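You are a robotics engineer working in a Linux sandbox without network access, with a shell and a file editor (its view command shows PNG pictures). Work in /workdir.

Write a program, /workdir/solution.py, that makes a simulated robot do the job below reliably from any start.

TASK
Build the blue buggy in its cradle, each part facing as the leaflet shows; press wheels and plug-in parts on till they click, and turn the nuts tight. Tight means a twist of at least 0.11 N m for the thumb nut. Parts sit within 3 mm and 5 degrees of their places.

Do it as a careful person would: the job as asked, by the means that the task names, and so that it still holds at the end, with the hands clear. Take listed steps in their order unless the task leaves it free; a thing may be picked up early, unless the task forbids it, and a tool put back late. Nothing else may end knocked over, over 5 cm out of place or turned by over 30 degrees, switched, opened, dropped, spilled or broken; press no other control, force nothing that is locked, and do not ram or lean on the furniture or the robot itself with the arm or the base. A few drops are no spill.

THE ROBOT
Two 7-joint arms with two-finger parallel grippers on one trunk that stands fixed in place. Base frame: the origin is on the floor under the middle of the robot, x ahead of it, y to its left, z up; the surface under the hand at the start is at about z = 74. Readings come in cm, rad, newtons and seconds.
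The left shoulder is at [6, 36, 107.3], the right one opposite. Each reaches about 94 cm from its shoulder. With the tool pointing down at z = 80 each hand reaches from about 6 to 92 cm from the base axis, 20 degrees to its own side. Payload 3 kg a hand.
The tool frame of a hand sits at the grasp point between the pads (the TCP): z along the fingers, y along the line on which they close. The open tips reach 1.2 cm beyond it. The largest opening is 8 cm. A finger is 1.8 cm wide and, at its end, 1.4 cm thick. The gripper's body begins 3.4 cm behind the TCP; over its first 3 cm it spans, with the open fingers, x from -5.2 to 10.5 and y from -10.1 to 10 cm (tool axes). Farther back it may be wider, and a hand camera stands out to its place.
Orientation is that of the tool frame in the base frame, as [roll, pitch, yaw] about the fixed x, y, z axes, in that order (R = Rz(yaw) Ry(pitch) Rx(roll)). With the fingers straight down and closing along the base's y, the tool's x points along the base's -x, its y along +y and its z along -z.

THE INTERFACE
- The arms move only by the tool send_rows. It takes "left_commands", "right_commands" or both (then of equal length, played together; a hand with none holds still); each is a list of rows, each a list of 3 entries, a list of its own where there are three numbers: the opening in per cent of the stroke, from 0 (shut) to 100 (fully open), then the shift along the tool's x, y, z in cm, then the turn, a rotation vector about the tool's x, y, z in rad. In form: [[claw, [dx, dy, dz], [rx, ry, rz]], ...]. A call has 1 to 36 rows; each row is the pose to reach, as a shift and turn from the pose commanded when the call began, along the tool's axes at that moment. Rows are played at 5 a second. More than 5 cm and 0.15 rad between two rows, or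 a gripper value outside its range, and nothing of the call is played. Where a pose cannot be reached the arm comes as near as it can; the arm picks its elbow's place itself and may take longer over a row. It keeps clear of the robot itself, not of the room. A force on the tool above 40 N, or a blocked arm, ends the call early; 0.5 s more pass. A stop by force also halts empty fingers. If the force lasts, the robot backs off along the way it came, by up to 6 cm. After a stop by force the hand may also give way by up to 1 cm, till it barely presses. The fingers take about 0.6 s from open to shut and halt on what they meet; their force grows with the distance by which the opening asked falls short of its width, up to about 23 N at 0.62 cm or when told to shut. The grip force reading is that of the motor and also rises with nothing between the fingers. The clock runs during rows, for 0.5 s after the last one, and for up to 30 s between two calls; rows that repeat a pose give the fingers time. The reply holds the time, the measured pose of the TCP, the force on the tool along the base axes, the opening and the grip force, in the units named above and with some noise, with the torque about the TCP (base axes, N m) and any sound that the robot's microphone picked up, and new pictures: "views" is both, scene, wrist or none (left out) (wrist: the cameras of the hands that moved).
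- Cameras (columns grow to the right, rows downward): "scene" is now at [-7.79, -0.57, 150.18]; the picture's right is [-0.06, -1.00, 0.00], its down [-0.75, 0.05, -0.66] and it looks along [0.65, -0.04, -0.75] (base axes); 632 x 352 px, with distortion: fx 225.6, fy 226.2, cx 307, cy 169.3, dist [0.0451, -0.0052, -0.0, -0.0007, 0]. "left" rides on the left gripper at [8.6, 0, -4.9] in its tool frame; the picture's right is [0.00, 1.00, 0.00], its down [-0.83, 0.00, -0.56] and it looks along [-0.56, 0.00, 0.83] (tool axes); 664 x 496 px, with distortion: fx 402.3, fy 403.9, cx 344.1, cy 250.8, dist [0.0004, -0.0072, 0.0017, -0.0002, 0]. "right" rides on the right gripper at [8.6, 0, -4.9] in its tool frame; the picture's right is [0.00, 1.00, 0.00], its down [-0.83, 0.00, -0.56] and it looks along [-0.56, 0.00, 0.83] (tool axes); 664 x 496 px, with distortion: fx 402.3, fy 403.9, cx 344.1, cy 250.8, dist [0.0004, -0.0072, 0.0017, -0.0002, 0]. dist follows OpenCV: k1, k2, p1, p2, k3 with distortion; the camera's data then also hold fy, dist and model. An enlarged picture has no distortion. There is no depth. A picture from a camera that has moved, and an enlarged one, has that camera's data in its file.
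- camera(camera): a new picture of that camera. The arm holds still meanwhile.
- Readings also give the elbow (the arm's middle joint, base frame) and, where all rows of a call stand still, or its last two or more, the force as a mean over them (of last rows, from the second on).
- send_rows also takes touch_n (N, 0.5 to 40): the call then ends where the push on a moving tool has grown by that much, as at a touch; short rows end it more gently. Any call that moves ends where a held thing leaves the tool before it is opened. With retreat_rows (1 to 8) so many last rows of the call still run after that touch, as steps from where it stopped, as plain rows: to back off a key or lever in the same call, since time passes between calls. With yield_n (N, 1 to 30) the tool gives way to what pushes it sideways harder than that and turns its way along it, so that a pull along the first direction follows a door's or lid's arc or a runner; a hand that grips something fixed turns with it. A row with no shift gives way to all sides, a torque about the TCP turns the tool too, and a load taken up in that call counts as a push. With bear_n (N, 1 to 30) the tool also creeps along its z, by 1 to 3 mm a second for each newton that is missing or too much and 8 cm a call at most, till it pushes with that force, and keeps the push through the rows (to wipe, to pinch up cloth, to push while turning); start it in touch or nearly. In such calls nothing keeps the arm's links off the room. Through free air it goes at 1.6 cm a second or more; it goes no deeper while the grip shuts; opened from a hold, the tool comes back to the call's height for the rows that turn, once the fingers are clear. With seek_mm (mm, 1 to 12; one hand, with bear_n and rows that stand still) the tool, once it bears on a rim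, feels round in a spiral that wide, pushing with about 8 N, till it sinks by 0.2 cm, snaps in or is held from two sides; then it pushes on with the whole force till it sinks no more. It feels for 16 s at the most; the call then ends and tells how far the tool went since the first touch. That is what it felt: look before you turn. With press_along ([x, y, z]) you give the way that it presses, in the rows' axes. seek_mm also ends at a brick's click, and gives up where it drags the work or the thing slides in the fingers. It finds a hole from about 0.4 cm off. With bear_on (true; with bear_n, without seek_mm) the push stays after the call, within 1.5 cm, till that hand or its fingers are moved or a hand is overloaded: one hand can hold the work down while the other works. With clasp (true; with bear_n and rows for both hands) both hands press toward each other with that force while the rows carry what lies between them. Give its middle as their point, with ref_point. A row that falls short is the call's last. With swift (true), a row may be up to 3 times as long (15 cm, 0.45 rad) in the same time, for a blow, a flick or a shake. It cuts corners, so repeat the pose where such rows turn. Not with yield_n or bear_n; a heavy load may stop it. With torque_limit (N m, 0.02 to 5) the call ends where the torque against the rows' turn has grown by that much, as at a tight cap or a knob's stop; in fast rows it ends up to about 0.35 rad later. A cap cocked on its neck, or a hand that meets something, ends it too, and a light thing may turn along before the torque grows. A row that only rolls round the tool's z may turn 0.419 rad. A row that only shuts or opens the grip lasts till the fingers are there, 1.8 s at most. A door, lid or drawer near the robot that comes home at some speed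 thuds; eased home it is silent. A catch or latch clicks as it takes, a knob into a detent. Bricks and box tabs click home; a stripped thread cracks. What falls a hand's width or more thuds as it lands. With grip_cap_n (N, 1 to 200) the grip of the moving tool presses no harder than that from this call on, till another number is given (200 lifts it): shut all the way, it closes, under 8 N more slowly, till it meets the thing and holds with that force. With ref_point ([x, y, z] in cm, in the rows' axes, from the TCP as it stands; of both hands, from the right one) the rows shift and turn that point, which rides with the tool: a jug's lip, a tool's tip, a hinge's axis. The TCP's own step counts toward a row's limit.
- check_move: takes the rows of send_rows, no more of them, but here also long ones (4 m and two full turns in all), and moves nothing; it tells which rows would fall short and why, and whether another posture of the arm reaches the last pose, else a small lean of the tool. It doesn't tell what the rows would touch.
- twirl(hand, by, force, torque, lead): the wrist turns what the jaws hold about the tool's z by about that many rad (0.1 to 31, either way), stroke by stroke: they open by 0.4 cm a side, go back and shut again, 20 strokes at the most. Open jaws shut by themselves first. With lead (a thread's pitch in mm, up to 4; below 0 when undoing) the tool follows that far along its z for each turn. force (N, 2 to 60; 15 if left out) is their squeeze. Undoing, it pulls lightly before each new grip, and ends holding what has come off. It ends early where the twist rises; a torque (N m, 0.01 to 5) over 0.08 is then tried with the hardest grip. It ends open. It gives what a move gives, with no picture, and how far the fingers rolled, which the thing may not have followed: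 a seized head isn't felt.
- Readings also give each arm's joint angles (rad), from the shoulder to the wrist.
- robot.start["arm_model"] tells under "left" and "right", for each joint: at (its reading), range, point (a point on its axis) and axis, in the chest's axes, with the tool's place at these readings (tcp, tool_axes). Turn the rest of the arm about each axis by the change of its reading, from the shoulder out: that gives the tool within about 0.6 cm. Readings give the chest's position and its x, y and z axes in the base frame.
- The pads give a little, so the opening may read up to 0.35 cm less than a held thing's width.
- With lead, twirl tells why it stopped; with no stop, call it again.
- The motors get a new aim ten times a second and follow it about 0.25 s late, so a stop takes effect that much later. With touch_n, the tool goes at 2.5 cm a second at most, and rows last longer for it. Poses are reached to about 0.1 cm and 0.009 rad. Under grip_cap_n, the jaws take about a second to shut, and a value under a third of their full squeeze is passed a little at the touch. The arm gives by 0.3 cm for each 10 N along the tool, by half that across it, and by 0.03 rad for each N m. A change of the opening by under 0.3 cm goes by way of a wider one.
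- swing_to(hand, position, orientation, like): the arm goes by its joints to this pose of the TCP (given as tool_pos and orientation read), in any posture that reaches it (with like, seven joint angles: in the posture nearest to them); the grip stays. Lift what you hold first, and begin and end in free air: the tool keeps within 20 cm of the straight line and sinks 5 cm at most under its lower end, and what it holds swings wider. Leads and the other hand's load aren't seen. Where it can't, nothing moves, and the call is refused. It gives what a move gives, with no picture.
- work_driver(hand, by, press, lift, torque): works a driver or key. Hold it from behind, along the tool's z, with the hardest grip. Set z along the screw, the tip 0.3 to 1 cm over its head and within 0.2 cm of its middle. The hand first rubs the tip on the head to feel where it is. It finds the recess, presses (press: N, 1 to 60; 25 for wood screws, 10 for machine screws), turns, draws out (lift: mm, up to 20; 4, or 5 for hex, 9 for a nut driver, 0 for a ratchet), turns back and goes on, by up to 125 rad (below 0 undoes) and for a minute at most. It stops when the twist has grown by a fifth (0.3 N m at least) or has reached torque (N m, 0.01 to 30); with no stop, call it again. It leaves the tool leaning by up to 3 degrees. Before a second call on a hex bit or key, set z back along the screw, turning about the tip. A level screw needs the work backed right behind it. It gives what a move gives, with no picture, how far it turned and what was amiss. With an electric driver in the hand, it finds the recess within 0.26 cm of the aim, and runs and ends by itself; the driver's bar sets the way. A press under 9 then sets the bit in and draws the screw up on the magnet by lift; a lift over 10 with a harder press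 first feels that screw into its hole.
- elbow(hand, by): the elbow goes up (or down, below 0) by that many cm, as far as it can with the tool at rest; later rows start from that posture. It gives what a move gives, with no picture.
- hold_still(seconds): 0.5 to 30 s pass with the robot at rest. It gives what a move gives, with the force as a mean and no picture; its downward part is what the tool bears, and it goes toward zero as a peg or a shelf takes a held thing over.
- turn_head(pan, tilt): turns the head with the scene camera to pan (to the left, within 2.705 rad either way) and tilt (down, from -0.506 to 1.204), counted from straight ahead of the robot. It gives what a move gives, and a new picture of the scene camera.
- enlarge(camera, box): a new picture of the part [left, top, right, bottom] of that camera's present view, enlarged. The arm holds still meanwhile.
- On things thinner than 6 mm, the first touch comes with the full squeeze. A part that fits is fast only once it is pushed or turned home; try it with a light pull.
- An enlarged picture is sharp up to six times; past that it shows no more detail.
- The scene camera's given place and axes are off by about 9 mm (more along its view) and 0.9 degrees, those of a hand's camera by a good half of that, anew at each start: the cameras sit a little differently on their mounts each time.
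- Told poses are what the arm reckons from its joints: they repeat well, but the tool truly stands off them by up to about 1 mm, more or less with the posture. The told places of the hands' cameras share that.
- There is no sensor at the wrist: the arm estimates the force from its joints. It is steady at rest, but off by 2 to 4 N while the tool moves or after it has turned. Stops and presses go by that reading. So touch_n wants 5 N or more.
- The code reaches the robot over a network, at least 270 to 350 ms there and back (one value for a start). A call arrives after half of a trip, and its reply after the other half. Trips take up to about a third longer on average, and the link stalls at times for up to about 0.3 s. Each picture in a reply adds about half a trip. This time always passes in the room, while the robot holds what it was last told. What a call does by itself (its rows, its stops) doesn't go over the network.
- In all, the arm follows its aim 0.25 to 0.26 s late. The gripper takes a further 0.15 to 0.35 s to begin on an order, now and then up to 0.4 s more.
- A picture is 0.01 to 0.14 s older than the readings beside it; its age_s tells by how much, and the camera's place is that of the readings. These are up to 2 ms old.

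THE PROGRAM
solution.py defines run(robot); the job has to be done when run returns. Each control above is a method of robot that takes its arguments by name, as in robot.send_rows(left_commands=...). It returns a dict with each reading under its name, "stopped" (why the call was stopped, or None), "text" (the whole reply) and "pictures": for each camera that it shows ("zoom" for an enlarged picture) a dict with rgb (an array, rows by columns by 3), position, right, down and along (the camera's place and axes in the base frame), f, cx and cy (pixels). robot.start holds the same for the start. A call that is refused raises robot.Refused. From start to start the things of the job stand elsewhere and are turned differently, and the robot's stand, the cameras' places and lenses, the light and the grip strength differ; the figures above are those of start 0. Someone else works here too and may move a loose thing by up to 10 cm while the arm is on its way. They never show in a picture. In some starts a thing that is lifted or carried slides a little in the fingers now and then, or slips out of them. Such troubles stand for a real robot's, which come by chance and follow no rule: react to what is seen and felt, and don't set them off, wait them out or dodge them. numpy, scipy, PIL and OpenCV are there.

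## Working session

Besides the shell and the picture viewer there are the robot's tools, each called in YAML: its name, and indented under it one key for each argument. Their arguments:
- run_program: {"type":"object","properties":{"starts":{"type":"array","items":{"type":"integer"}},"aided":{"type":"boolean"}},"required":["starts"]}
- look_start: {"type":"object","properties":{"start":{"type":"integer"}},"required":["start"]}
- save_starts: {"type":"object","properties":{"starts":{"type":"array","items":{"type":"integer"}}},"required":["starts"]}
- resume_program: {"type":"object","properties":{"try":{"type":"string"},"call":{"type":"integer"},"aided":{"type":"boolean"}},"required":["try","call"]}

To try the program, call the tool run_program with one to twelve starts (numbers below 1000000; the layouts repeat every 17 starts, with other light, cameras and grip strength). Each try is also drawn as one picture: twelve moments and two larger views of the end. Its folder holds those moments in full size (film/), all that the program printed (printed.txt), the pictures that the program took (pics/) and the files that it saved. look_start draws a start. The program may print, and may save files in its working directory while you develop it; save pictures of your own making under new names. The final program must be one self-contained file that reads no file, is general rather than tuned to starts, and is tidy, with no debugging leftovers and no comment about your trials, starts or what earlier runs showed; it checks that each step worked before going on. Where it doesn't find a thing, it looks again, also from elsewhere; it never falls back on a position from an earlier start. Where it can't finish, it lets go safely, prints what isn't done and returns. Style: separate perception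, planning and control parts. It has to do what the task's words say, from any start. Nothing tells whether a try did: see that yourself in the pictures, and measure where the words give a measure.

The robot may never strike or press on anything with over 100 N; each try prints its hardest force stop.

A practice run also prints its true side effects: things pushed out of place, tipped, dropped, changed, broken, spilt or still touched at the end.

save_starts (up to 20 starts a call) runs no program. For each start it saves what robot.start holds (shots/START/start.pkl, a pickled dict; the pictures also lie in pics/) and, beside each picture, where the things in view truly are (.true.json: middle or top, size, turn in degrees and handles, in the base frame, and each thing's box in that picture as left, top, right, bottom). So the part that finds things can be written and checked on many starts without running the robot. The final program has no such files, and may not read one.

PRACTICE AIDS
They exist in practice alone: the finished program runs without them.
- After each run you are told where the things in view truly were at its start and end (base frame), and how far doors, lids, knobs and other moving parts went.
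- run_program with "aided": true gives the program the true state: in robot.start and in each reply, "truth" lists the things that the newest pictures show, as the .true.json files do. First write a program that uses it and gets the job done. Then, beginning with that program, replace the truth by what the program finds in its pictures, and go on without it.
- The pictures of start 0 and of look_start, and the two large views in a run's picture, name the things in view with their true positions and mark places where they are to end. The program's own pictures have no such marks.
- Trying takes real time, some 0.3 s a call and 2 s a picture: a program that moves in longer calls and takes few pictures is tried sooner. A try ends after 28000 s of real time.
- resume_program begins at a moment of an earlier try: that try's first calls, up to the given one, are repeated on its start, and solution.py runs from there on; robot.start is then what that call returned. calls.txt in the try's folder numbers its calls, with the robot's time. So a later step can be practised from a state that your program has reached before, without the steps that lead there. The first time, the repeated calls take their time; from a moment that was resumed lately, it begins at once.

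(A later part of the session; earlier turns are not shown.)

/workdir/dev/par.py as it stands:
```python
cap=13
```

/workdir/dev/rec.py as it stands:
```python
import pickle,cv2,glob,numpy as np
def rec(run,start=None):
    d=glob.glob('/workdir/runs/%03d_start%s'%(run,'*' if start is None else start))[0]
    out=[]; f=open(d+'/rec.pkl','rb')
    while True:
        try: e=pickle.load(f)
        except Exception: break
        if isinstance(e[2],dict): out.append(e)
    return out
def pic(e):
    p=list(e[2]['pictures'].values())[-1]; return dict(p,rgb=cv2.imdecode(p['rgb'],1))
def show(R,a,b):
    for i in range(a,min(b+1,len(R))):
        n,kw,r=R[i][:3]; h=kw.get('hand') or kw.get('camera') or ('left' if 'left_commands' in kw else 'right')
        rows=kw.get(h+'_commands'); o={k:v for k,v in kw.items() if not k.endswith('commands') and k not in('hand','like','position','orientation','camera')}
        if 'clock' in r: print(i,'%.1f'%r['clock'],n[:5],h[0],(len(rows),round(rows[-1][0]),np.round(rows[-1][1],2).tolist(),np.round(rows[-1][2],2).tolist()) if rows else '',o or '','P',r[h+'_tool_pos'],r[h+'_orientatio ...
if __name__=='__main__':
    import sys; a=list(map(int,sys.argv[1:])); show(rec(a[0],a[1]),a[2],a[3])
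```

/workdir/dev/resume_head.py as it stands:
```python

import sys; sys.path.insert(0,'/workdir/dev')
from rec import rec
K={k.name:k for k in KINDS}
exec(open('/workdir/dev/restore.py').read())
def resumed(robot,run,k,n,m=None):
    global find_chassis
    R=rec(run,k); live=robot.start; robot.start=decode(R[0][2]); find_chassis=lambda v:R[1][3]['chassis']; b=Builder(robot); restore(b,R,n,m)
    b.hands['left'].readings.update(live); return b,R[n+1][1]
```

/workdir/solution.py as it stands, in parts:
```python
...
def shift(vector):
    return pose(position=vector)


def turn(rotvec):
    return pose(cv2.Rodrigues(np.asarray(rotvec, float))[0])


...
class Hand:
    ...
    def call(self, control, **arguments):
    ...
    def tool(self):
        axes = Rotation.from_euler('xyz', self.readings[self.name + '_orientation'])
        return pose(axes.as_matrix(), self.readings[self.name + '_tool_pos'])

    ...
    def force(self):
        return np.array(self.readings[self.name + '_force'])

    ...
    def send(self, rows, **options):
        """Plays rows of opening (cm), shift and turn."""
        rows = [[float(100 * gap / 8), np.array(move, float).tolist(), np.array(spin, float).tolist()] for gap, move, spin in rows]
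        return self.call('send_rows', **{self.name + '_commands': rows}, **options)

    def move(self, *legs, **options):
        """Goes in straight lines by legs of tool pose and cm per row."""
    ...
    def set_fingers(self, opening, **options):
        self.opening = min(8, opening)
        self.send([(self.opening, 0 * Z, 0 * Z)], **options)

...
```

```bash
cd /workdir && cat > dev/t50.py <<'EOF'
import glob,re,sys,numpy as np
sys.path.insert(0,'/workdir/dev')
from rec import rec
for run in map(int,sys.argv[1:]):
  for d in sorted(glob.glob('/workdir/runs/%03d_start*'%run)):
    k=int(d.rpartition('start')[2]); L=open(d+'/log.txt').read().split('\n')
    idx=[i for i,l in enumerate(L) if 'seated driver' in l]
    if not idx: continue
    i=idx[0]; j=max(x for x in range(i) if ' push ' in L[x]); n=int(L[j].split()[0])
    pop=[int(l.split()[0])-n for l in L if 'pop' in l]
    c=[l for l in L[:i] if 'seated computer' in l][-1].partition('computer')[2]
    R=rec(run,k); nm,kw,r=R[n][:3]; h='left' if 'left_commands' in kw else 'right'; r0=R[n-1][2]
    print(run,k,'POP%s'%pop if pop else '      ',h[0],kw.get('grip_cap_n'),r[h+'_grasp_force'],'stop' if r['stopped'] else '    ','pitch %.2f'%r[h+'_orientation'][1],L[j].partition('push')[2][5:],'T',r[h+'_wrist_torque'],'| comp',c)
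EOF
python dev/t50.py 30 33 34
```

```text
30 35        r 18 16.8 stop pitch -0.40  [-0.01 -0.03 0.01] [0.1 0.3 -0.4] dF [0.8 -1.8 -0.5] T [0.1, -0.07, 0.07] | comp  [0. -0.02 -0.03] [-0.3 -0.1 -0.2] q0.91
30 41        r 18 16.1      pitch -0.40  [-0.01 0.03 0.02] [0. -0.2 -0.4] dF [1.2 -3.9 9.4] T [0.05, 0.2, 0.17] | comp  [-0.02 0.03 0.01] [-0.2 -0.1 -0.1] q1.06
30 42 POP[0] r 18 24.1      pitch -0.20  [-0.03 0.02 0.01] [-0. -0.1 -0.2] dF [4.5 1.9 11.9] T [-0.12, -0.2, -0.01] | comp  [-0.04 0.01 -0.06] [0. 0.1 -0.1] q0.81
30 43 POP[0] r 18 19.7      pitch 0.01  [0.07 -0.02 -0.01] [0.3 -0.2 -0. ] dF [-1.1 -1.3 7.7] T [-0.17, 0.11, 0.12] | comp  [0.08 -0.04 -0.01] [-0.2 0.2 0.1] q0.91
30 46        r 18 20.4 stop pitch 0.01  [0.06 -0.02 0. ] [-0.1 0. 0.1] dF [1.4 -2.4 -0.9] T [0.24, 0.03, 0.03] | comp  [0.05 -0. -0.03] [-0.2 -0.2 -0.3] q0.83
30 47        r 18 17.9      pitch -0.02  [0.11 0.01 -0. ] [0.2 0.3 -0.2] dF [1.9 -2.4 9. ] T [-0.07, 0.03, -0.07] | comp  [0.07 0.04 -0.03] [0. -0.2 0.3] q0.91
30 48        l 18 21.9 stop pitch -0.20  [0.04 0.02 0. ] [-0.1 -0. -0.3] dF [-0.1 1.9 4. ] T [0.09, -0.07, 0.03] | comp  [0.04 0.02 -0.02] [-0.1 0.2 0.2] q0.87
30 56        r None 19.9 stop pitch -0.40  [0. -0. -0.03] [0.1 0.1 -0. ] dF [2.5 -1.6 0.1] T [0.1, 0.28, 0.01] | comp  [0.03 -0. -0.02] [-0.4 0. 0. ] q0.87
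30 64 POP[0] r 18 21.5 stop pitch 0.01  [0.02 -0. -0.01] [-0. -0.3 0.1] dF [-0.6 2.1 -1.5] T [0.13, 0.16, -0.02] | comp  [0.01 0.01 -0. ] [-0.1 -0.1 -0.4] q0.73
30 66        r 18 20.5      pitch -0.19  [-0.04 -0.01 -0.02] [0.2 0. -0.1] dF [0.1 -3.6 8.7] T [-0.04, 0.09, -0.02] | comp  [-0.06 0.01 -0.05] [-0. 0.3 0. ] q0.84
33 100        r 8 8.0 stop pitch -0.79  [0.07 -0.04 -0.14] [-0.1 0.1 -0. ] dF [0.3 1.3 1.4] T [0.05, -0.02, -0.07] | comp  [-0.01 -0.03 -0.03] [0.1 0.1 -0.2] q0.84
33 102        r 8 8.9      pitch -0.20  [0.01 0.02 0.01] [0.5 -0.2 -0. ] dF [-6.5 -2.5 9.5] T [-0.09, -0.03, 0.13] | comp  [0.06 0.04 -0.03] [0.1 -0. 0.5] q0.96
33 103        r 8 8.4      pitch -0.40  [0. -0.01 -0.03] [-0.3 -0.1 0. ] dF [1.1 -2.6 11.3] T [-0.07, -0.14, -0.03] | comp  [0.07 0.03 -0.03] [-0.2 0.1 -0. ] q0.92
33 104        r 8 9.3 stop pitch -0.08  [-0.01 0.01 -0.1 ] [0.1 -0.2 0.2] dF [-1.8 -3.3 -0.7] T [0.22, 0.05, -0.08] | comp  [0.03 0.01 -0.04] [-0.3 0.3 -0.3] q0.79
33 105        r 8 10.5 stop pitch -0.00  [-0.01 0.04 -0.02] [0.2 0. 0.1] dF [5.4 -1.7 0.9] T [-0.1, 0.26, 0.06] | comp  [0.03 -0.03 -0.04] [0.1 0.1 -0.1] q0.90
33 106        r 8 8.9 stop pitch -0.40  [-0.05 -0.02 -0.03] [0.3 -0.2 -0.1] dF [-0.9 -1. 6.5] T [0.02, 0.04, 0.05] | comp  [-0.11 -0.04 -0.05] [0.4 0.2 -0.3] q0.87
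33 107        r 8 9.2      pitch 0.21  [0.09 0. -0.02] [-0. -0.3 0.2] dF [3. 1.1 9.6] T [-0.07, 0.02, 0.01] | comp  [0.03 -0. -0.03] [-0.2 0.1 -0.2] q0.90
33 108        r 8 8.0      pitch -0.22  [0.04 0.03 -0.02] [0.2 -0.1 -0.1] dF [-4.9 -0.8 12. ] T [0.04, 0.1, 0.1] | comp  [-0.06 0.02 -0.06] [-0. 0.4 0.2] q0.85
33 109        r 8 11.3 stop pitch -0.40  [-0.02 0.02 0.03] [-0.1 0.3 -0. ] dF [-0.6 -3.2 -1.3] T [0.39, 0.18, -0.08] | comp  [-0.02 0.02 -0. ] [-0.4 0. 0. ] q1.01
34 110        r 8 10.1      pitch -0.21  [-0.05 -0.01 -0.05] [-0.1 -0. -0.1] dF [-11.7 1.5 8. ] T [-0.12, 0.0, -0.2] | comp  [-0.07 -0.01 -0.07] [0. 0.2 -0.3] q0.85
34 111        r 8 8.7      pitch -0.00  [-0.01 0. 0.03] [-0. -0. -0.4] dF [-2.6 -3.8 8.9] T [0.04, 0.11, -0.01] | comp  [-0.06 -0.04 -0.05] [-0. 0.3 0.2] q0.88
34 112        r 8 7.8      pitch 0.01  [0.02 -0.02 -0.03] [0. -0.1 -0.4] dF [-1.6 -2.1 7.4] T [-0.06, -0.02, -0.06] | comp  [0. -0.04 -0.03] [0.3 0.1 0.1] q0.83
34 113        l 8 8.8 stop pitch -0.38  [0.02 0.01 0.01] [0.3 -0.2 0.1] dF [-0.2 4.1 -1.3] T [-0.19, -0.25, 0.04] | comp  [0.01 0.03 0.03] [0. -0.1 -0.1] q0.91
34 114 POP[0] r 8 10.4 stop pitch 0.01  [0.07 -0.02 -0.03] [-0.1 -0.3 -0. ] dF [0.6 0. 4.7] T [-0.02, -0.02, 0.01] | comp  [0.09 0.04 -0.03] [0.1 0.1 0.5] q0.86
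34 115 POP[0] r 8 11.5 stop pitch 0.02  [-0.01 0.03 -0. ] [0.1 -0.3 0.1] dF [2.3 -0.2 0.7] T [0.11, 0.08, 0.07] | comp  [-0.03 -0.01 -0.03] [-0. -0.1 -0.4] q0.87
34 116 POP[1] l 8 11.1 stop pitch -0.20  [0.07 0.01 -0.01] [-0.1 0.2 0.1] dF [1.7 2.4 0.2] T [-0.13, -0.04, 0.16] | comp  [0.06 -0.01 -0.03] [-0.3 -0. -0.1] q0.91
34 118        r None 9.1 stop pitch -0.39  [-0.04 0.06 -0.01] [0.2 -0.3 0.2] dF [0. 1. 3.6] T [-0.07, -0.06, 0.01] | comp  [-0.02 0.02 -0.02] [-0.1 -0.2 -0.1] q1.01
34 121 POP[1] r 8 11.0 stop pitch -0.20  [-0.03 -0.02 -0.03] [0.1 -0.2 0.1] dF [-2.7 -0.6 0.7] T [0.15, 0.18, -0.05] | comp  [-0.02 -0.03 -0.01] [-0.6 -0.2 -0.2] q0.82
34 124 POP[0] r 8 8.5      pitch 0.21  [0.04 0.02 -0.03] [-0.3 -0.3 0.1] dF [1.7 2. 6.3] T [0.02, 0.08, -0.18] | comp  [-0.03 0.03 -0.07] [0.1 0.5 0.1] q0.93
```

```bash
cd /workdir && cat src/b_kit.py
```

```text
# ======================================================================================
# The kit
# ======================================================================================
# A part's axes are those that it has on the finished buggy: x to the rear and z up. Seats
# are given from the middle of the top of the chassis plate.

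# A paint, relative to the grey mat under the same light: log brightness, its spread,
# (R - G) and (G - B) as shares of R + G + B, and the spread of its saturation.
PAINTS = {
    'mat': (-0.03, 0.16, 0.002, 0.003, 0.008), 'wood': (0.13, 0.22, 0.103, 0.106, 0.008),
    'paper': (0.42, 0.3, 0.031, 0.03, 0.02), 'white': (0.1, 0.45, 0.042, 0.045, 0.02),
    'black': (-1.45, 0.5, 0.008, -0.01, 0.01), 'steel': (-0.1, 0.45, 0.026, 0.02, 0.02),
    'yellow': (-0.12, 0.4, 0.123, 0.3, 0.03), 'brass': (-0.25, 0.45, 0.148, 0.257, 0.02),
    'red': (-0.42, 0.32, 0.35, 0.03, 0.11), 'green': (-0.72, 0.35, -0.18, 0.18, 0.08),
    'teal': (-0.55, 0.4, -0.22, 0.03, 0.04), 'blue': (-0.1, 0.25, -0.14, -0.208, 0.03),
    'amber': (0.38, 0.22, 0.062, 0.14, 0.035)}
PAINT_NAMES = list(PAINTS)
SIDES = (1, -1)
POSTS = [(x, y) for x in (5.8, -5.8) for y in (3.6, -3.6)]
TABLE_HEIGHT = 74.0
TABLE_LEVEL, BOARD_LEVEL, DECK_LEVEL = -4.4, -2.6, 4.2

TABLE = Shape([block((-20, 50), 62, (TABLE_LEVEL - 3, TABLE_LEVEL), 'wood')])
SURROUNDS = Shape([block(90, (65, 90), 90, 'wood'), block(90, (-90, -63), (-9, 28), 'wood')])
BOARD = Shape(
    [block((-15, 17), 34, (BOARD_LEVEL - 0.02, BOARD_LEVEL), 'mat'),
     block((-15, 17), 34, (TABLE_LEVEL, BOARD_LEVEL - 0.02), 'wood', outlined=False)], 1.5)
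CRADLE = Shape(
    [block(6.6, 3.6, (BOARD_LEVEL, -0.4), 'wood')]
    + [block((7.2 * s, 7.7 * s), 1.5, (BOARD_LEVEL, 0), 'wood') for s in SIDES]
    + [block((2.05, 4.45), (5 * s, 5.5 * s), (BOARD_LEVEL, 0), 'wood') for s in SIDES], 0.6)
PEGS = Shape([rod(x, y, (BOARD_LEVEL, BOARD_LEVEL + 0.8), 0.24, 'wood')
              for x, y in [(-7.5, 21), (-7.5, -21), *itertools.product((1.5, 6.5), (24, 28.5))]])
LEAFLET = Shape([block((0, 0.3), 21, (0.4, 30.1), 'paper'), block((0, 2), 20, (0.4, 27), 'paper', outlined=False)], 1.5)
LEAFLET_FOOT = Shape([block((0, 0.3), 21, (0.4, 4), 'paper'), block((0.1, 0.2), 25, (-3, 4), 'wood')])
LEAFLET_BASE = Shape([block((0, 16), 21.3, (0, 0.3), 'paper')])
LEAFLET_LEAN = turn(29.5 * DEG * Y)

CHASSIS = Shape(
    [block(7, 4.8, (-0.4, 0), 'blue', fillet=0.08), block((-6.2, -5.55), 0.3, (0, 0.02), 'white', outlined=False)]
    + [rod(x, y, (-0.2, 5.2), 0.23, 'steel', fillet=0.15) for x, y in POSTS]
    + [solid for s in SIDES for solid in (
        block(4.91, (1.26 * s, 1.5 * s), (0, 0.8), 'black'),
        block((4.66 * s, 4.91 * s), 1.5, (0, 0.8), 'black'),
        block((-4.0, -0.1), (2.27 * s, 2.57 * s), (0, 1.48), 'black'),
        block((-4.0, -0.1), (4.58 * s, 4.8 * s), (0, 0.6), 'black'),
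        block((-4.26, -3.96), (2.27 * s, 4.8 * s), (0, 0.9), 'black'),
        block((2.55, 2.85), (2.27 * s, 4.8 * s), (0, 0.9), 'black'))], 0.5)
DECK = Shape(
    [block(7, 4.8, (-0.4, 0), 'blue', fillet=0.06), block((-3.8, -3.35), 0.25, (0, 0.02), 'white', outlined=False),
     block((-0.9, 2.9), 0.7, (0, 0.5), 'black'), block((-0.5, 2.5), 0.4, (0.5, 1.1), 'black'),
     block((-6.1, -5.5), 1, (0, 0.6), 'black')]
    + [block(1.8, (4.0 * s, 4.4 * s), (0, 0.6), 'black') for s in SIDES]
    + [block((-3.7, 1.9), (2.87 * s, 4.27 * s), (-1.95, -0.4), 'black') for s in SIDES]
    + [rod(x, y, (0, 0.005), 0.29, 'black') for x, y in POSTS], 0.5)
MOTOR = Shape(
    [block((-3.2, 0.6), 0.95, 1.1, 'yellow', fillet=0.2), block((0.6, 2.7), 0.8, 1, 'steel', fillet=0.45),
     block((2.7, 3.2), 0.7, 0.9, 'black', fillet=0.2),
     rod(-2.1, (0.95, 1.35), 0, 0.43, 'yellow'), rod(-2.1, (1.25, 2.15), 0, 0.27, 'white', fillet=0.1)], 0.3)
BATTERY = Shape([block(4.6, 1.2, 1.65, 'white', fillet=0.25)], 0.4)
SPACER = Shape([rod(0, 0, (-1.9, 1.9), 0.6, 'white'), rod(0, 0, (-1.905, 1.905), 0.27, 'black')], 0.2)
NUT = Shape([rod(0, 0, (0.3, 1.2), 1, 'brass'), rod(0, 0, (0, 0.3), 0.6, 'brass'),
             rod(0, 0, (1, 1.205), 0.28, 'black'), rod(0, 0, (-0.005, 0.2), 0.33, 'black')], 0.2)
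WHEEL = Shape([rod(0, 0, (0.4, 1.4), 2.9, 'black'), rod(0, 0, (0.395, 1.405), 2.4, 'yellow'),
               rod(0, 0, (1, 1.41), 0.6, 'black'), rod(0, 0, (0, 0.4), 0.65, 'yellow'),
               rod(0, 0, (-0.005, 0.2), 0.33, 'black')], 0.35)
COMPUTER = Shape(
    [block(3.3, 2.1, (0.8, 0.96), 'green'), block((1.95, 3.25), 0.7, (0.96, 1.7), 'steel'),
     block((-1.8, 1.0), 0.6, (0.96, 1.4), 'black'), block((-1.5, 0.7), 0.3, (1.4, 2.0), 'black'),
     block((-3, -2.1), 0.55, (0.96, 1.1), 'black'), block(1.74, 0.64, (0.1, 0.8), 'black')]
    + [block((-3.1, 1.9), (1.82 * s, 2.1 * s), (0.96, 1.8), 'black') for s in SIDES]
    + [rod(2.9 * a, 1.7 * b, (0, 0.8), 0.21, 'brass') for a in SIDES for b in SIDES], 0.3)
DRIVER = Shape(
    [block(2.2, 1.7, (0.8, 0.96), 'red'), block((-2.05, -1.35), 1.2, (0.96, 1.8), 'blue'),
     block(0.8, 0.8, (0.96, 2.3), 'steel'), block(1.38, 0.58, (0, 0.8), 'black')]
    + [rod(1.6, 0.9 * s, (0.96, 1.7), 0.32, 'black') for s in SIDES], 0.25)
SENSOR = Shape(
    [block(0.45, 2.2, (0.8, 2.9), 'teal', fillet=0.1), block((-0.78, 0.58), 1.38, (0, 0.8), 'black')]
    + [solid for s in SIDES for solid in (rod((-1.05, -0.45), 1.25 * s, 1.85, 0.75, 'steel'),
                                          rod((-1.06, -1), 1.25 * s, 1.85, 0.6, 'black'))], 0.25)
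STRIP = Shape(
    [block(2.8, 0.55, (0.8, 1.6), 'white', fillet=0.12), block(2.18, 0.58, (0, 0.8), 'white')]
    + [block((x - 0.25, x + 0.25), 0.25, (1.6, 1.63), 'amber', outlined=False) for x in (-2.1, -0.7, 0.7, 2.1)], 0.25)


@dataclass
class Pinch:
    """A spot at which the pads can take a part, and how far past that spot the fingertips may reach."""
    centre: tuple
    axis: np.ndarray
    width: float
    bites: tuple
    cost: float = 0.0


def spins(count):
    """Evenly spaced turns about z."""
    return np.array([turn(Z * 2 * np.pi * k / count) for k in range(count)])


@dataclass(eq=False)
class Kind:
    """A kind of part: how it looks, where the fingers may take it and how it goes on.

    travel is the length over which it goes home and thread the last of that, which takes turning.
    twins are the turns that leave it as it is. A squat part rights itself if it is set down askew.
    lettering is the height of the print on the sides of a part that has no other up and down.
    squeeze (N) is the grip in which it clicks: loose enough that it follows its catch, and pulls out nothing under it.
    """
    name: str
    shape: Shape
    paint: str
    seats: list
    pinches: list
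    travel: float
    joint: str = 'rests'
    twins: np.ndarray = field(default_factory=lambda: spins(1))
    squat: bool = False
    lettering: float = 0.0
    thread: float = 0.0
    squeeze: float = 18.0

    def outward(self, seat):
        """The direction in which the part would come off a seat."""
        return seat[:3, 2] if abs(seat[2, 2]) < 0.5 else Z


OVER = turn(np.pi * X)
ROUND = spins(24)
KINDS = [
    Kind('motor', MOTOR, 'yellow', [shift((-0.705, 3.575, 1.1)), shift((-0.705, -3.575, 1.1)) @ OVER],
         [Pinch((x, 0, 0.85 * s), Y, 1.9, (0.3, 0.13), cost) for x, cost in ((-2.2, 0.1), (-1.1, 0), (-0.3, 0.1)) for s in SIDES]
         + [Pinch((0, 0, 0), X, 6.4, (0.5,), 0.5), Pinch((-1.1, 0, 0), Z, 2.2, (0.5,), 0.5)],
         1.5, squat=True),
    Kind('battery', BATTERY, 'white', [shift((0, 0, 1.65))],
         [Pinch((x, 0, 1.15 * s), Y, 2.4, (0.4, 0.2), 0.15 * abs(x)) for x in (0, 2, -2) for s in SIDES]
         + [Pinch((2 * s, 0, 0), Z, 3.3, (0.6,), 0.3) for s in SIDES],
         2.3, twins=spins(2), lettering=0.3),
    Kind('spacer', SPACER, 'white', [shift((x, y, 1.9)) for x, y in POSTS],
         [Pinch((0, 0, 1.2), Y, 1.2, (0.8, 0.4))],
         5.2, twins=np.r_[ROUND, ROUND @ OVER]),
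    Kind('deck', DECK, 'blue', [shift((0, 0, DECK_LEVEL))],
         [Pinch((x, 0, 0.3), Y, 1.4, (0.15,), 0.3 * x) for x in (0.1, 1.1, 2.1)] + [Pinch((1, 0, 0.3), X, 3.8, (0.15,), 0.6)]
         + [Pinch((0, 3.57 * s, -1.3), Y, 1.4, (0.5,), 0.5) for s in SIDES],
         1.6),
    Kind('nut', NUT, 'brass', [shift((x, y, DECK_LEVEL)) for x, y in POSTS],
         [Pinch((0, 0, 0.75), Y, 2, (0.45, 0.2, -0.03))],
         1.0, 'screws', ROUND, squat=True, thread=0.48),
    Kind('wheel', WHEEL, 'yellow', [shift((-2.805, 4.9 * s, 1.1)) @ turn(-s * np.pi / 2 * X) for s in SIDES],
         [Pinch((0, 0, 0.9), Y, 5.8, (0.55, 0.35))],
         0.85, 'clicks', ROUND, squat=True),
    Kind('computer', COMPUTER, 'green', [shift((1, 0, 4.7))],
         [Pinch((0, 0, 1.35), Y, 4.2, (0.6, 0.3)), Pinch((0, 0, 0.9), X, 6.6, (0.5,), 0.6)],
         0.6, 'clicks', squat=True),
    Kind('driver', DRIVER, 'red', [shift((0.6, 0, 6.1))],
         [Pinch((0, 0, 1.8), Y, 1.6, (0.5, 0.25)), Pinch((0, 0, 0.88), Y, 3.4, (0.25,), 0.5),
          Pinch((0, 0, 0.88), X, 4.4, (0.3,), 0.5), Pinch((0, 0, 0.35), Y, 1.16, (0.25,), 0.2)],
         0.6, 'clicks', squeeze=8),
    Kind('sensor', SENSOR, 'teal', [shift((-5.7, 0, 4.25))],
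         [Pinch((-0.05, 0, 2.2), Y, 4.4, (0.65, 0.4))] + [Pinch((-0.3, s, 1.9), X, 1.5, (0.55,), 0.6) for s in SIDES],
         0.6, 'clicks'),
    Kind('strip', STRIP, 'white', [shift((0, 4.2 * s, 4.25)) for s in SIDES],
         [Pinch((x, 0, 1.15), Y, 1.16, (0.5, 0.25), 0.3 * abs(x)) for x in (0, 2, -2)]
         + [Pinch((0, 0, 1.23), X, 5.6, (0.5,), 0.3)],
         0.6, 'clicks', spins(2), squat=True)]


def finger_thickness(z):
    return np.interp(z, (-2.9, 1.2), (2.65, 1.4))


@functools.cache
def fingers(gap):
    """The two fingers in the tool frame, that far apart."""
    return Shape([block(0.9, (gap / 2 * s, (gap / 2 + finger_thickness(np.mean(z))) * s), z, 'black')
                  for s in SIDES for z in ((0.4, 1.2), (-1.2, 0.4), (-3.4, -1.2))])


PALM = Shape([block(1.9, 10.1, (-9.5, -3.4), 'white'), block((-5.2, -1.9), 1.6, (-8.2, -4.6), 'black'),
              block((7.6, 10.5), 1.4, (-8, -4.5), 'black'), block((1.9, 7.6), 0.6, (-8, -6), 'black'),
              rod(0, 0, (-16, -9.5), 5, 'white')], 1.0)
TRUNK = Shape([rod(0, 0, (0, 160), 10.5, 'white')])
HAND_BOUNDS = Shape([block((-7, 10.5), 10, (-35, 1.2), 'white')])
CAMERA_MOUNT = shift((8.6, 0, -4.9)) @ turn(-34.2 * DEG * Y) @ turn(90 * DEG * Z)
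```

```bash
cd /workdir && sed -n '354,358p' runs/034_start114/calls.txt | cut -c1-150; cat dev/restore.py; cat dev/opts.py; cat dev/build.sh
cat > /tmp/x.py <<'EOF'

def _run(robot):
    P={}; exec(open('/workdir/dev/par.py').read(),P)
    n={114:355,116:401}[_START]
    b,kw=resumed(robot,34,_START,n)
    name='left' if 'left_commands' in kw else 'right'; h=b.hands[name]
    def show(tag,r): print(tag, r.get('heard'), (r['stopped'] or '')[:18], h.tool[:3,3], h.force, 'gap', h.gap, r[name+'_grasp_force'])
    last=kw[name+'_commands'][-1]
    goal=shift(0.45*Z)@h.tool@shift(np.array(last[1]))@turn(np.array(last[2]))
    goal=shift(np.array(P.get('off',(0,0,0)),float))@goal
    print('goal',goal[:3,3])
    if P['mode']=='same':
        show('push',h.call('send_rows',**dict(kw,grip_cap_n=P['cap'])))
    if P['mode']=='steps':
        show('down',h.move((shift(0.6*Z)@goal,0.15),grip_cap_n=P['cap']))
        for z in np.arange(0.5,-0.9,-0.1):
            r=h.move((shift(z*Z)@goal,0.06)); show('z%.1f'%z,r)
            if r.get('heard') or h.force[2]>14: break
    if P['mode']=='tips':
        show('down',h.move((shift(P['z']*Z)@goal,0.15),grip_cap_n=P['cap'],touch_n=9))
        h.set_fingers(2.0)
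        show('tips',h.move((shift(-1.0*Z)@goal,0.08),touch_n=11))
    show('open',h.send([(2.5,0*Z,0*Z)]))
    show('up',h.send([(2.5,-1*Z,0*Z)]))
EOF
echo "mode='same';cap=8" > dev/par.py
cat src/*.py dev/trailer.py dev/resume_head.py /tmp/x.py > solution.py
```

```text
354 995.9 s send_rows
355 996.2 s camera
356 1001.8 s send_rows
357 1003.2 s send_rows
358 1005.2 s send_rows
def decode(r): return dict(r, pictures={k: dict(p, rgb=cv2.imdecode(p['rgb'], 1)) for k, p in r.get('pictures', {}).items()})
def restore(b, R, n, m=None):
    S = R[n if m is None else m][3]; w = b.world; K = {k.name: k for k in KINDS}
    w.board = S['board']; w.buggy = [Body(CHASSIS, S['chassis'])] + [Part(K[k].shape, T, K[k]) for k, T in S['buggy']]
    for x in w.buggy: x.pose = pose(Rotation.from_matrix(x.pose[:3, :3]).as_matrix(), x.pose[:3, 3])
    w.leaflet = [Body(LEAFLET if a else LEAFLET_BASE, T) for a, T in S['leaflet']]; w.filled = [K[k].seats[i] for k, i in S['filled']]
    w.loose = [Part(K[k].shape, T, K[k], q, e) for k, T, q, e in S['loose']]; b.stance = Stance(S['active'])
    for name, (err, opening, load) in S['hands'].items():
        h = b.hands[name]; h.mount_error, h.opening = err, opening
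        if load: h.kind, h.grip = K[load[0]], Grip(load[1], load[2])
    for e in R[:n + 1]: h.readings.update(e[2])
cd /workdir; export LC_ALL=C
if [ "$1" = final ]; then cat src/*.py > solution.py; else cat src/*.py dev/trailer.py > solution.py; fi
python -m py_compile solution.py && wc -l solution.py; rm -rf __pycache__ STOP
```

resume_program:
  try: "034_start114"
  call: 355

```text
start 114: the program ran to its end; ended at 1004 s after 3 calls; force stops 0; side effects: none; picture: runs/035_start114/film.png
truly, at the start (base frame, cm): drive motor middle [46.6, 9.4, 76.9], turned 5.0 degrees; drive motor middle [46.6, -17.3, 76.9], turned 175.0 degrees; buggy battery middle [70.4, 35.0, 75.6], turned -165.0 degrees; deck spacer middle [38.6, 23.3, 77.7], turned -162.0 degrees; deck spacer middle [36.0, 8.1, 75.9], turned 147.0 degrees; deck spacer middle [38.6, 13.8, 77.7], turned -76.0 degrees; deck spacer middle [64.6, -9.2, 77.7], turned 18.0 degrees; upper deck middle [60.0, -19.0, 77.4], turned -90.0 degrees; drive wheel middle [46.4, 34.3, 74.7], turned -40.0 degrees; drive wheel middle [65.6, -39.8, 75.4], turned -108.0 degrees; thumb nut middle [51.7, 27.7, 76.4], turned -65.0 degrees; thumb nut middle [59.2, 33.7, 74.6], turned -64.0 degrees; thumb nut middle [40.5, -1.6, 76.4], turned -15.0 degrees; thumb nut middle [66.0, -5.8, 76.4], turned 100.0 degrees; computer board middle [40.7, -39.4, 76.3], turned -42.0 degrees; driver board middle [60.1, -28.7, 76.9], turned -70.0 degrees
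truly, at the end (base frame, cm): drive motor middle [52.4, 0.3, 79.5], turned 80.0 degrees; buggy battery middle [53.0, -3.8, 80.0], turned -91.0 degrees; deck spacer middle [47.3, -0.1, 80.3], turned 129.0 degrees; deck spacer middle [58.8, -0.4, 80.3], turned -21.0 degrees; upper deck middle [53.0, -3.8, 82.2], turned -91.0 degrees; drive wheel middle [50.3, 1.8, 79.5], turned 178.0 degrees; drive wheel middle [50.0, -9.4, 79.5], turned 179.0 degrees; thumb nut middle [47.1, -7.3, 83.2], turned -134.0 degrees; thumb nut middle [58.8, -0.4, 83.2], turned -99.0 degrees; thumb nut middle [47.2, -0.1, 83.2], turned -167.0 degrees; computer board middle [54.0, -3.8, 84.1], turned -91.0 degrees; driver board middle [53.6, -3.8, 85.7], turned -91.0 degrees; range finder middle [69.0, -30.1, 77.2], turned -47.0 degrees; light bar middle [39.1, 3.3, 76.6], turned -103.0 degrees; light bar middle [63.8, 17.5, 76.6], turned 168.0 degrees; lower deck middle [53.0, -3.9, 80.1], turned -91.0 degrees
goal [53.49 -3.83 86.96]
push snap  [53.55 -3.82 86.94] [1.1 2.4 9.1] gap 1.59 9.8
open None  [53.55 -3.81 86.95] [0.4 2.1 1.4] gap 2.48 0.0
up None  [53.48 -3.87 87.43] [0.7 1.8 0.5] gap 2.48 0.0
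```

```bash
cd /workdir && echo "mode='steps';cap=3" > dev/par.py
```

```text
(no output)
```

resume_program:
  try: "034_start114"
  call: 355

```text
start 114: the program ran to its end; ended at 1009 s after 9 calls; force stops 0; side effects: none; picture: runs/036_start114/film.png
truly, at the start (base frame, cm): drive motor middle [46.6, 9.4, 76.9], turned 5.0 degrees; drive motor middle [46.6, -17.3, 76.9], turned 175.0 degrees; buggy battery middle [70.4, 35.0, 75.6], turned -165.0 degrees; deck spacer middle [38.6, 23.3, 77.7], turned -162.0 degrees; deck spacer middle [36.0, 8.1, 75.9], turned 147.0 degrees; deck spacer middle [38.6, 13.8, 77.7], turned -76.0 degrees; deck spacer middle [64.6, -9.2, 77.7], turned 18.0 degrees; upper deck middle [60.0, -19.0, 77.4], turned -90.0 degrees; drive wheel middle [46.4, 34.3, 74.7], turned -40.0 degrees; drive wheel middle [65.6, -39.8, 75.4], turned -108.0 degrees; thumb nut middle [51.7, 27.7, 76.4], turned -65.0 degrees; thumb nut middle [59.2, 33.7, 74.6], turned -64.0 degrees; thumb nut middle [40.5, -1.6, 76.4], turned -15.0 degrees; thumb nut middle [66.0, -5.8, 76.4], turned 100.0 degrees; computer board middle [40.7, -39.4, 76.3], turned -42.0 degrees; driver board middle [60.1, -28.7, 76.9], turned -70.0 degrees
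truly, at the end (base frame, cm): drive motor middle [52.4, 0.3, 79.5], turned 80.0 degrees; deck spacer middle [47.3, -0.1, 80.3], turned 129.0 degrees; deck spacer middle [58.8, -0.3, 80.3], turned -21.0 degrees; upper deck middle [53.0, -3.8, 82.2], turned -91.0 degrees; drive wheel middle [50.3, 1.8, 79.5], turned 178.0 degrees; drive wheel middle [50.0, -9.4, 79.5], turned 179.0 degrees; thumb nut middle [47.1, -7.3, 83.2], turned -134.0 degrees; thumb nut middle [58.8, -0.4, 83.2], turned -99.0 degrees; thumb nut middle [58.7, -7.6, 83.2], turned -68.0 degrees; thumb nut middle [47.2, -0.1, 83.2], turned -167.0 degrees; computer board middle [54.0, -3.8, 84.1], turned -91.0 degrees; driver board middle [53.6, -3.8, 85.6], turned -91.0 degrees; range finder middle [69.0, -30.1, 77.2], turned -47.0 degrees; light bar middle [39.1, 3.3, 76.6], turned -103.0 degrees; light bar middle [63.8, 17.5, 76.6], turned 168.0 degrees; lower deck middle [53.0, -3.9, 80.1], turned -91.0 degrees
goal [53.47 -3.83 86.94]
down None  [53.47 -3.85 87.58] [-0.3  1.4 -1.1] gap 1.59 4.5
z0.5 None  [53.51 -3.83 87.44] [0.8 0.9 1.1] gap 1.59 4.7
z0.4 None  [53.47 -3.83 87.41] [2.1 0.2 1.6] gap 1.59 5.7
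z0.3 None  [53.47 -3.83 87.12] [2.8 1.1 0.3] gap 1.59 5.0
z0.2 None  [53.48 -3.83 87.14] [4.4 0.3 1.3] gap 1.59 5.1
z0.1 None  [53.49 -3.82 87.13] [0.8 0.6 0.2] gap 1.59 4.8
z0.0 snap, pop  [53.44 -3.8  86.96] [ 2.6 -0.2  3.2] gap 1.59 5.2
open None  [53.42 -3.89 86.86] [ 0.  -0.2  0.7] gap 2.48 0.1
up None  [53.4  -3.9  87.86] [-1.2 -1.7 -0.4] gap 2.48 0.0
```

```bash
cd /workdir && echo "mode='tips';cap=18;z=0.4" > dev/par.py
```

```text
(no output)
```

resume_program:
  try: "034_start114"
  call: 355

```text
start 114: the program ran to its end; ended at 1007 s after 5 calls; force stops 0; side effects: none; picture: runs/037_start114/film.png
truly, at the start (base frame, cm): drive motor middle [46.6, 9.4, 76.9], turned 5.0 degrees; drive motor middle [46.6, -17.3, 76.9], turned 175.0 degrees; buggy battery middle [70.4, 35.0, 75.6], turned -165.0 degrees; deck spacer middle [38.6, 23.3, 77.7], turned -162.0 degrees; deck spacer middle [36.0, 8.1, 75.9], turned 147.0 degrees; deck spacer middle [38.6, 13.8, 77.7], turned -76.0 degrees; deck spacer middle [64.6, -9.2, 77.7], turned 18.0 degrees; upper deck middle [60.0, -19.0, 77.4], turned -90.0 degrees; drive wheel middle [46.4, 34.3, 74.7], turned -40.0 degrees; drive wheel middle [65.6, -39.8, 75.4], turned -108.0 degrees; thumb nut middle [51.7, 27.7, 76.4], turned -65.0 degrees; thumb nut middle [59.2, 33.7, 74.6], turned -64.0 degrees; thumb nut middle [40.5, -1.6, 76.4], turned -15.0 degrees; thumb nut middle [66.0, -5.8, 76.4], turned 100.0 degrees; computer board middle [40.7, -39.4, 76.3], turned -42.0 degrees; driver board middle [60.1, -28.7, 76.9], turned -70.0 degrees
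truly, at the end (base frame, cm): drive motor middle [52.4, 0.3, 79.5], turned 80.0 degrees; deck spacer middle [47.3, -0.1, 80.3], turned 129.0 degrees; deck spacer middle [58.8, -0.4, 80.3], turned -21.0 degrees; upper deck middle [53.0, -3.8, 82.2], turned -91.0 degrees; drive wheel middle [50.3, 1.8, 79.5], turned 178.0 degrees; drive wheel middle [50.0, -9.4, 79.5], turned 179.0 degrees; thumb nut middle [47.1, -7.3, 83.2], turned -134.0 degrees; thumb nut middle [58.8, -0.4, 83.2], turned -99.0 degrees; thumb nut middle [58.7, -7.6, 83.2], turned -68.0 degrees; thumb nut middle [47.2, -0.1, 83.2], turned -167.0 degrees; computer board middle [54.0, -3.8, 84.1], turned -91.0 degrees; driver board middle [53.6, -3.8, 85.7], turned -91.0 degrees; range finder middle [69.0, -30.1, 77.2], turned -47.0 degrees; light bar middle [39.1, 3.3, 76.6], turned -103.0 degrees; light bar middle [63.8, 17.5, 76.6], turned 168.0 degrees; lower deck middle [53.0, -3.9, 80.1], turned -91.0 degrees
goal [53.47 -3.83 86.94]
down None  [53.55 -3.83 87.41] [0.6 1.5 1.8] gap 1.55 19.4
tips snap stopped in row 16  [53.49 -3.8  86.7 ] [ 1.9 -0.3  2.1] gap 1.96 0.0
open None  [53.49 -3.8  86.71] [1.5 0.5 1.2] gap 2.44 0.0
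up None  [53.47 -3.85 87.71] [ 1.2 -1.4  1. ] gap 2.44 0.1
```

```bash
cd /workdir && echo 0 > /tmp/cnt && cat > dev/par.py <<'EOF'
i=int(open('/tmp/cnt').read()); open('/tmp/cnt','w').write(str(i+1))
mode='tips';cap=18;z=0.4
off=[(0.08,0,0),(-0.08,0.05,0),(0,-0.08,0),(0.05,0.08,0),(0,0,0),(-0.1,-0.05,0)][i%6]
EOF
```

```text
(no output)
```

resume_program:
  try: "034_start114"
  call: 355

```text
start 114: the program ran to its end; ended at 1006 s after 5 calls; force stops 0; side effects: none; picture: runs/038_start114/film.png
truly, at the start (base frame, cm): drive motor middle [46.6, 9.4, 76.9], turned 5.0 degrees; drive motor middle [46.6, -17.3, 76.9], turned 175.0 degrees; buggy battery middle [70.4, 35.0, 75.6], turned -165.0 degrees; deck spacer middle [38.6, 23.3, 77.7], turned -162.0 degrees; deck spacer middle [36.0, 8.1, 75.9], turned 147.0 degrees; deck spacer middle [38.6, 13.8, 77.7], turned -76.0 degrees; deck spacer middle [64.6, -9.2, 77.7], turned 18.0 degrees; upper deck middle [60.0, -19.0, 77.4], turned -90.0 degrees; drive wheel middle [46.4, 34.3, 74.7], turned -40.0 degrees; drive wheel middle [65.6, -39.8, 75.4], turned -108.0 degrees; thumb nut middle [51.7, 27.7, 76.4], turned -65.0 degrees; thumb nut middle [59.2, 33.7, 74.6], turned -64.0 degrees; thumb nut middle [40.5, -1.6, 76.4], turned -15.0 degrees; thumb nut middle [66.0, -5.8, 76.4], turned 100.0 degrees; computer board middle [40.7, -39.4, 76.3], turned -42.0 degrees; driver board middle [60.1, -28.7, 76.9], turned -70.0 degrees
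truly, at the end (base frame, cm): drive motor middle [52.4, 0.3, 79.5], turned 80.0 degrees; deck spacer middle [47.3, -0.1, 80.3], turned 129.0 degrees; deck spacer middle [58.8, -0.4, 80.3], turned -21.0 degrees; upper deck middle [53.0, -3.8, 82.2], turned -91.0 degrees; drive wheel middle [50.3, 1.8, 79.5], turned 178.0 degrees; drive wheel middle [50.0, -9.4, 79.5], turned 179.0 degrees; thumb nut middle [47.1, -7.3, 83.2], turned -134.0 degrees; thumb nut middle [58.8, -0.4, 83.2], turned -99.0 degrees; thumb nut middle [58.7, -7.6, 83.2], turned -68.0 degrees; thumb nut middle [47.2, -0.1, 83.2], turned -167.0 degrees; computer board middle [54.0, -3.8, 84.1], turned -91.0 degrees; driver board middle [53.6, -3.8, 85.7], turned -91.0 degrees; range finder middle [69.0, -30.1, 77.2], turned -47.0 degrees; light bar middle [39.1, 3.3, 76.6], turned -103.0 degrees; light bar middle [63.8, 17.5, 76.6], turned 168.0 degrees; lower deck middle [53.0, -3.9, 80.1], turned -91.0 degrees
goal [53.55 -3.83 86.94]
down None  [53.56 -3.83 87.42] [-0.3  1.8  0.6] gap 1.55 19.4
tips snap stopped in row 15  [53.58 -3.8  86.7 ] [ 0.6 -0.8  2.3] gap 1.96 0.3
open None  [53.57 -3.8  86.71] [0.3 0.3 1.4] gap 2.44 0.0
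up None  [53.55 -3.81 87.64] [-1. -1.  1.] gap 2.44 0.0
```

resume_program:
  try: "034_start114"
  call: 355

```text
start 114: the program ran to its end; ended at 1006 s after 5 calls; force stops 0; side effects: none; picture: runs/039_start114/film.png
truly, at the start (base frame, cm): drive motor middle [46.6, 9.4, 76.9], turned 5.0 degrees; drive motor middle [46.6, -17.3, 76.9], turned 175.0 degrees; buggy battery middle [70.4, 35.0, 75.6], turned -165.0 degrees; deck spacer middle [38.6, 23.3, 77.7], turned -162.0 degrees; deck spacer middle [36.0, 8.1, 75.9], turned 147.0 degrees; deck spacer middle [38.6, 13.8, 77.7], turned -76.0 degrees; deck spacer middle [64.6, -9.2, 77.7], turned 18.0 degrees; upper deck middle [60.0, -19.0, 77.4], turned -90.0 degrees; drive wheel middle [46.4, 34.3, 74.7], turned -40.0 degrees; drive wheel middle [65.6, -39.8, 75.4], turned -108.0 degrees; thumb nut middle [51.7, 27.7, 76.4], turned -65.0 degrees; thumb nut middle [59.2, 33.7, 74.6], turned -64.0 degrees; thumb nut middle [40.5, -1.6, 76.4], turned -15.0 degrees; thumb nut middle [66.0, -5.8, 76.4], turned 100.0 degrees; computer board middle [40.7, -39.4, 76.3], turned -42.0 degrees; driver board middle [60.1, -28.7, 76.9], turned -70.0 degrees
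truly, at the end (base frame, cm): drive motor middle [52.4, 0.3, 79.5], turned 80.0 degrees; deck spacer middle [47.3, -0.1, 80.3], turned 129.0 degrees; deck spacer middle [58.8, -0.4, 80.3], turned -21.0 degrees; upper deck middle [53.0, -3.8, 82.2], turned -91.0 degrees; drive wheel middle [50.3, 1.8, 79.5], turned 178.0 degrees; drive wheel middle [50.0, -9.4, 79.5], turned 179.0 degrees; thumb nut middle [47.1, -7.3, 83.2], turned -134.0 degrees; thumb nut middle [58.8, -0.4, 83.2], turned -99.0 degrees; thumb nut middle [58.7, -7.6, 83.2], turned -68.0 degrees; thumb nut middle [47.2, -0.1, 83.2], turned -167.0 degrees; computer board middle [54.0, -3.8, 84.1], turned -91.0 degrees; driver board middle [53.6, -3.8, 85.7], turned -91.0 degrees; range finder middle [69.0, -30.1, 77.2], turned -47.0 degrees; light bar middle [39.1, 3.3, 76.6], turned -103.0 degrees; light bar middle [63.8, 17.5, 76.6], turned 168.0 degrees; lower deck middle [53.0, -3.9, 80.1], turned -91.0 degrees
goal [53.39 -3.78 86.94]
down None  [53.51 -3.84 87.45] [2.5 0.9 2. ] gap 1.55 19.4
tips snap stopped in row 16  [53.42 -3.81 86.7 ] [ 1.1 -0.3  2. ] gap 1.96 0.3
open None  [53.42 -3.81 86.7 ] [0.7 0.3 1.1] gap 2.44 0.0
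up None  [53.4  -3.72 87.66] [-0.2 -0.4 -0.4] gap 2.44 0.1
```

resume_program:
  try: "034_start114"
  call: 355

```text
start 114: the program ran to its end; ended at 1006 s after 5 calls; force stops 0; side effects: none; picture: runs/040_start114/film.png
truly, at the start (base frame, cm): drive motor middle [46.6, 9.4, 76.9], turned 5.0 degrees; drive motor middle [46.6, -17.3, 76.9], turned 175.0 degrees; buggy battery middle [70.4, 35.0, 75.6], turned -165.0 degrees; deck spacer middle [38.6, 23.3, 77.7], turned -162.0 degrees; deck spacer middle [36.0, 8.1, 75.9], turned 147.0 degrees; deck spacer middle [38.6, 13.8, 77.7], turned -76.0 degrees; deck spacer middle [64.6, -9.2, 77.7], turned 18.0 degrees; upper deck middle [60.0, -19.0, 77.4], turned -90.0 degrees; drive wheel middle [46.4, 34.3, 74.7], turned -40.0 degrees; drive wheel middle [65.6, -39.8, 75.4], turned -108.0 degrees; thumb nut middle [51.7, 27.7, 76.4], turned -65.0 degrees; thumb nut middle [59.2, 33.7, 74.6], turned -64.0 degrees; thumb nut middle [40.5, -1.6, 76.4], turned -15.0 degrees; thumb nut middle [66.0, -5.8, 76.4], turned 100.0 degrees; computer board middle [40.7, -39.4, 76.3], turned -42.0 degrees; driver board middle [60.1, -28.7, 76.9], turned -70.0 degrees
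truly, at the end (base frame, cm): drive motor middle [52.4, 0.3, 79.5], turned 80.0 degrees; deck spacer middle [47.3, -0.1, 80.3], turned 129.0 degrees; deck spacer middle [58.8, -0.4, 80.3], turned -21.0 degrees; upper deck middle [53.0, -3.8, 82.2], turned -91.0 degrees; drive wheel middle [50.3, 1.8, 79.5], turned 178.0 degrees; drive wheel middle [50.0, -9.4, 79.5], turned 179.0 degrees; thumb nut middle [47.1, -7.3, 83.2], turned -134.0 degrees; thumb nut middle [58.8, -0.4, 83.2], turned -99.0 degrees; thumb nut middle [58.7, -7.6, 83.2], turned -68.0 degrees; thumb nut middle [47.2, -0.1, 83.2], turned -167.0 degrees; computer board middle [54.0, -3.8, 84.1], turned -91.0 degrees; driver board middle [53.6, -3.8, 85.7], turned -91.0 degrees; range finder middle [69.0, -30.1, 77.2], turned -47.0 degrees; light bar middle [39.1, 3.3, 76.6], turned -103.0 degrees; light bar middle [63.8, 17.5, 76.6], turned 168.0 degrees; lower deck middle [53.0, -3.9, 80.1], turned -91.0 degrees
goal [53.47 -3.91 86.94]
down None  [53.5  -3.88 87.47] [0.9 2.6 2.3] gap 1.55 19.4
tips snap stopped in row 15  [53.5  -3.93 86.7 ] [ 0.9 -0.5  2.3] gap 1.96 0.3
open None  [53.5  -3.93 86.71] [0.6 0.4 1.4] gap 2.44 0.0
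up None  [53.47 -3.94 87.71] [-0.3 -0.9 -0.1] gap 2.44 0.0
```

resume_program:
  try: "034_start114"
  call: 355

```text
start 114: the program ran to its end; ended at 1006 s after 5 calls; force stops 0; side effects: none; picture: runs/041_start114/film.png
truly, at the start (base frame, cm): drive motor middle [46.6, 9.4, 76.9], turned 5.0 degrees; drive motor middle [46.6, -17.3, 76.9], turned 175.0 degrees; buggy battery middle [70.4, 35.0, 75.6], turned -165.0 degrees; deck spacer middle [38.6, 23.3, 77.7], turned -162.0 degrees; deck spacer middle [36.0, 8.1, 75.9], turned 147.0 degrees; deck spacer middle [38.6, 13.8, 77.7], turned -76.0 degrees; deck spacer middle [64.6, -9.2, 77.7], turned 18.0 degrees; upper deck middle [60.0, -19.0, 77.4], turned -90.0 degrees; drive wheel middle [46.4, 34.3, 74.7], turned -40.0 degrees; drive wheel middle [65.6, -39.8, 75.4], turned -108.0 degrees; thumb nut middle [51.7, 27.7, 76.4], turned -65.0 degrees; thumb nut middle [59.2, 33.7, 74.6], turned -64.0 degrees; thumb nut middle [40.5, -1.6, 76.4], turned -15.0 degrees; thumb nut middle [66.0, -5.8, 76.4], turned 100.0 degrees; computer board middle [40.7, -39.4, 76.3], turned -42.0 degrees; driver board middle [60.1, -28.7, 76.9], turned -70.0 degrees
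truly, at the end (base frame, cm): drive motor middle [52.4, 0.3, 79.5], turned 80.0 degrees; deck spacer middle [47.3, -0.1, 80.3], turned 129.0 degrees; deck spacer middle [58.8, -0.4, 80.3], turned -21.0 degrees; upper deck middle [53.0, -3.8, 82.2], turned -91.0 degrees; drive wheel middle [50.3, 1.8, 79.5], turned 178.0 degrees; drive wheel middle [50.0, -9.4, 79.5], turned 179.0 degrees; thumb nut middle [47.1, -7.3, 83.2], turned -134.0 degrees; thumb nut middle [58.8, -0.4, 83.2], turned -99.0 degrees; thumb nut middle [58.7, -7.6, 83.2], turned -68.0 degrees; thumb nut middle [47.2, -0.1, 83.2], turned -167.0 degrees; computer board middle [54.0, -3.8, 84.1], turned -91.0 degrees; driver board middle [53.6, -3.8, 85.7], turned -91.0 degrees; range finder middle [69.0, -30.1, 77.2], turned -47.0 degrees; light bar middle [39.1, 3.3, 76.6], turned -103.0 degrees; light bar middle [63.8, 17.5, 76.6], turned 168.0 degrees; lower deck middle [53.0, -3.9, 80.1], turned -91.0 degrees
goal [53.52 -3.75 86.94]
down None  [53.58 -3.79 87.36] [0.3 0.5 0.5] gap 1.55 19.4
tips snap stopped in row 16  [53.55 -3.73 86.69] [ 2.1 -0.6  1.1] gap 1.96 0.0
open None  [53.55 -3.73 86.69] [1.7 0.2 0.7] gap 2.44 0.0
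up None  [53.56 -3.78 87.63] [ 1.6 -0.5  0.3] gap 2.44 0.1
```

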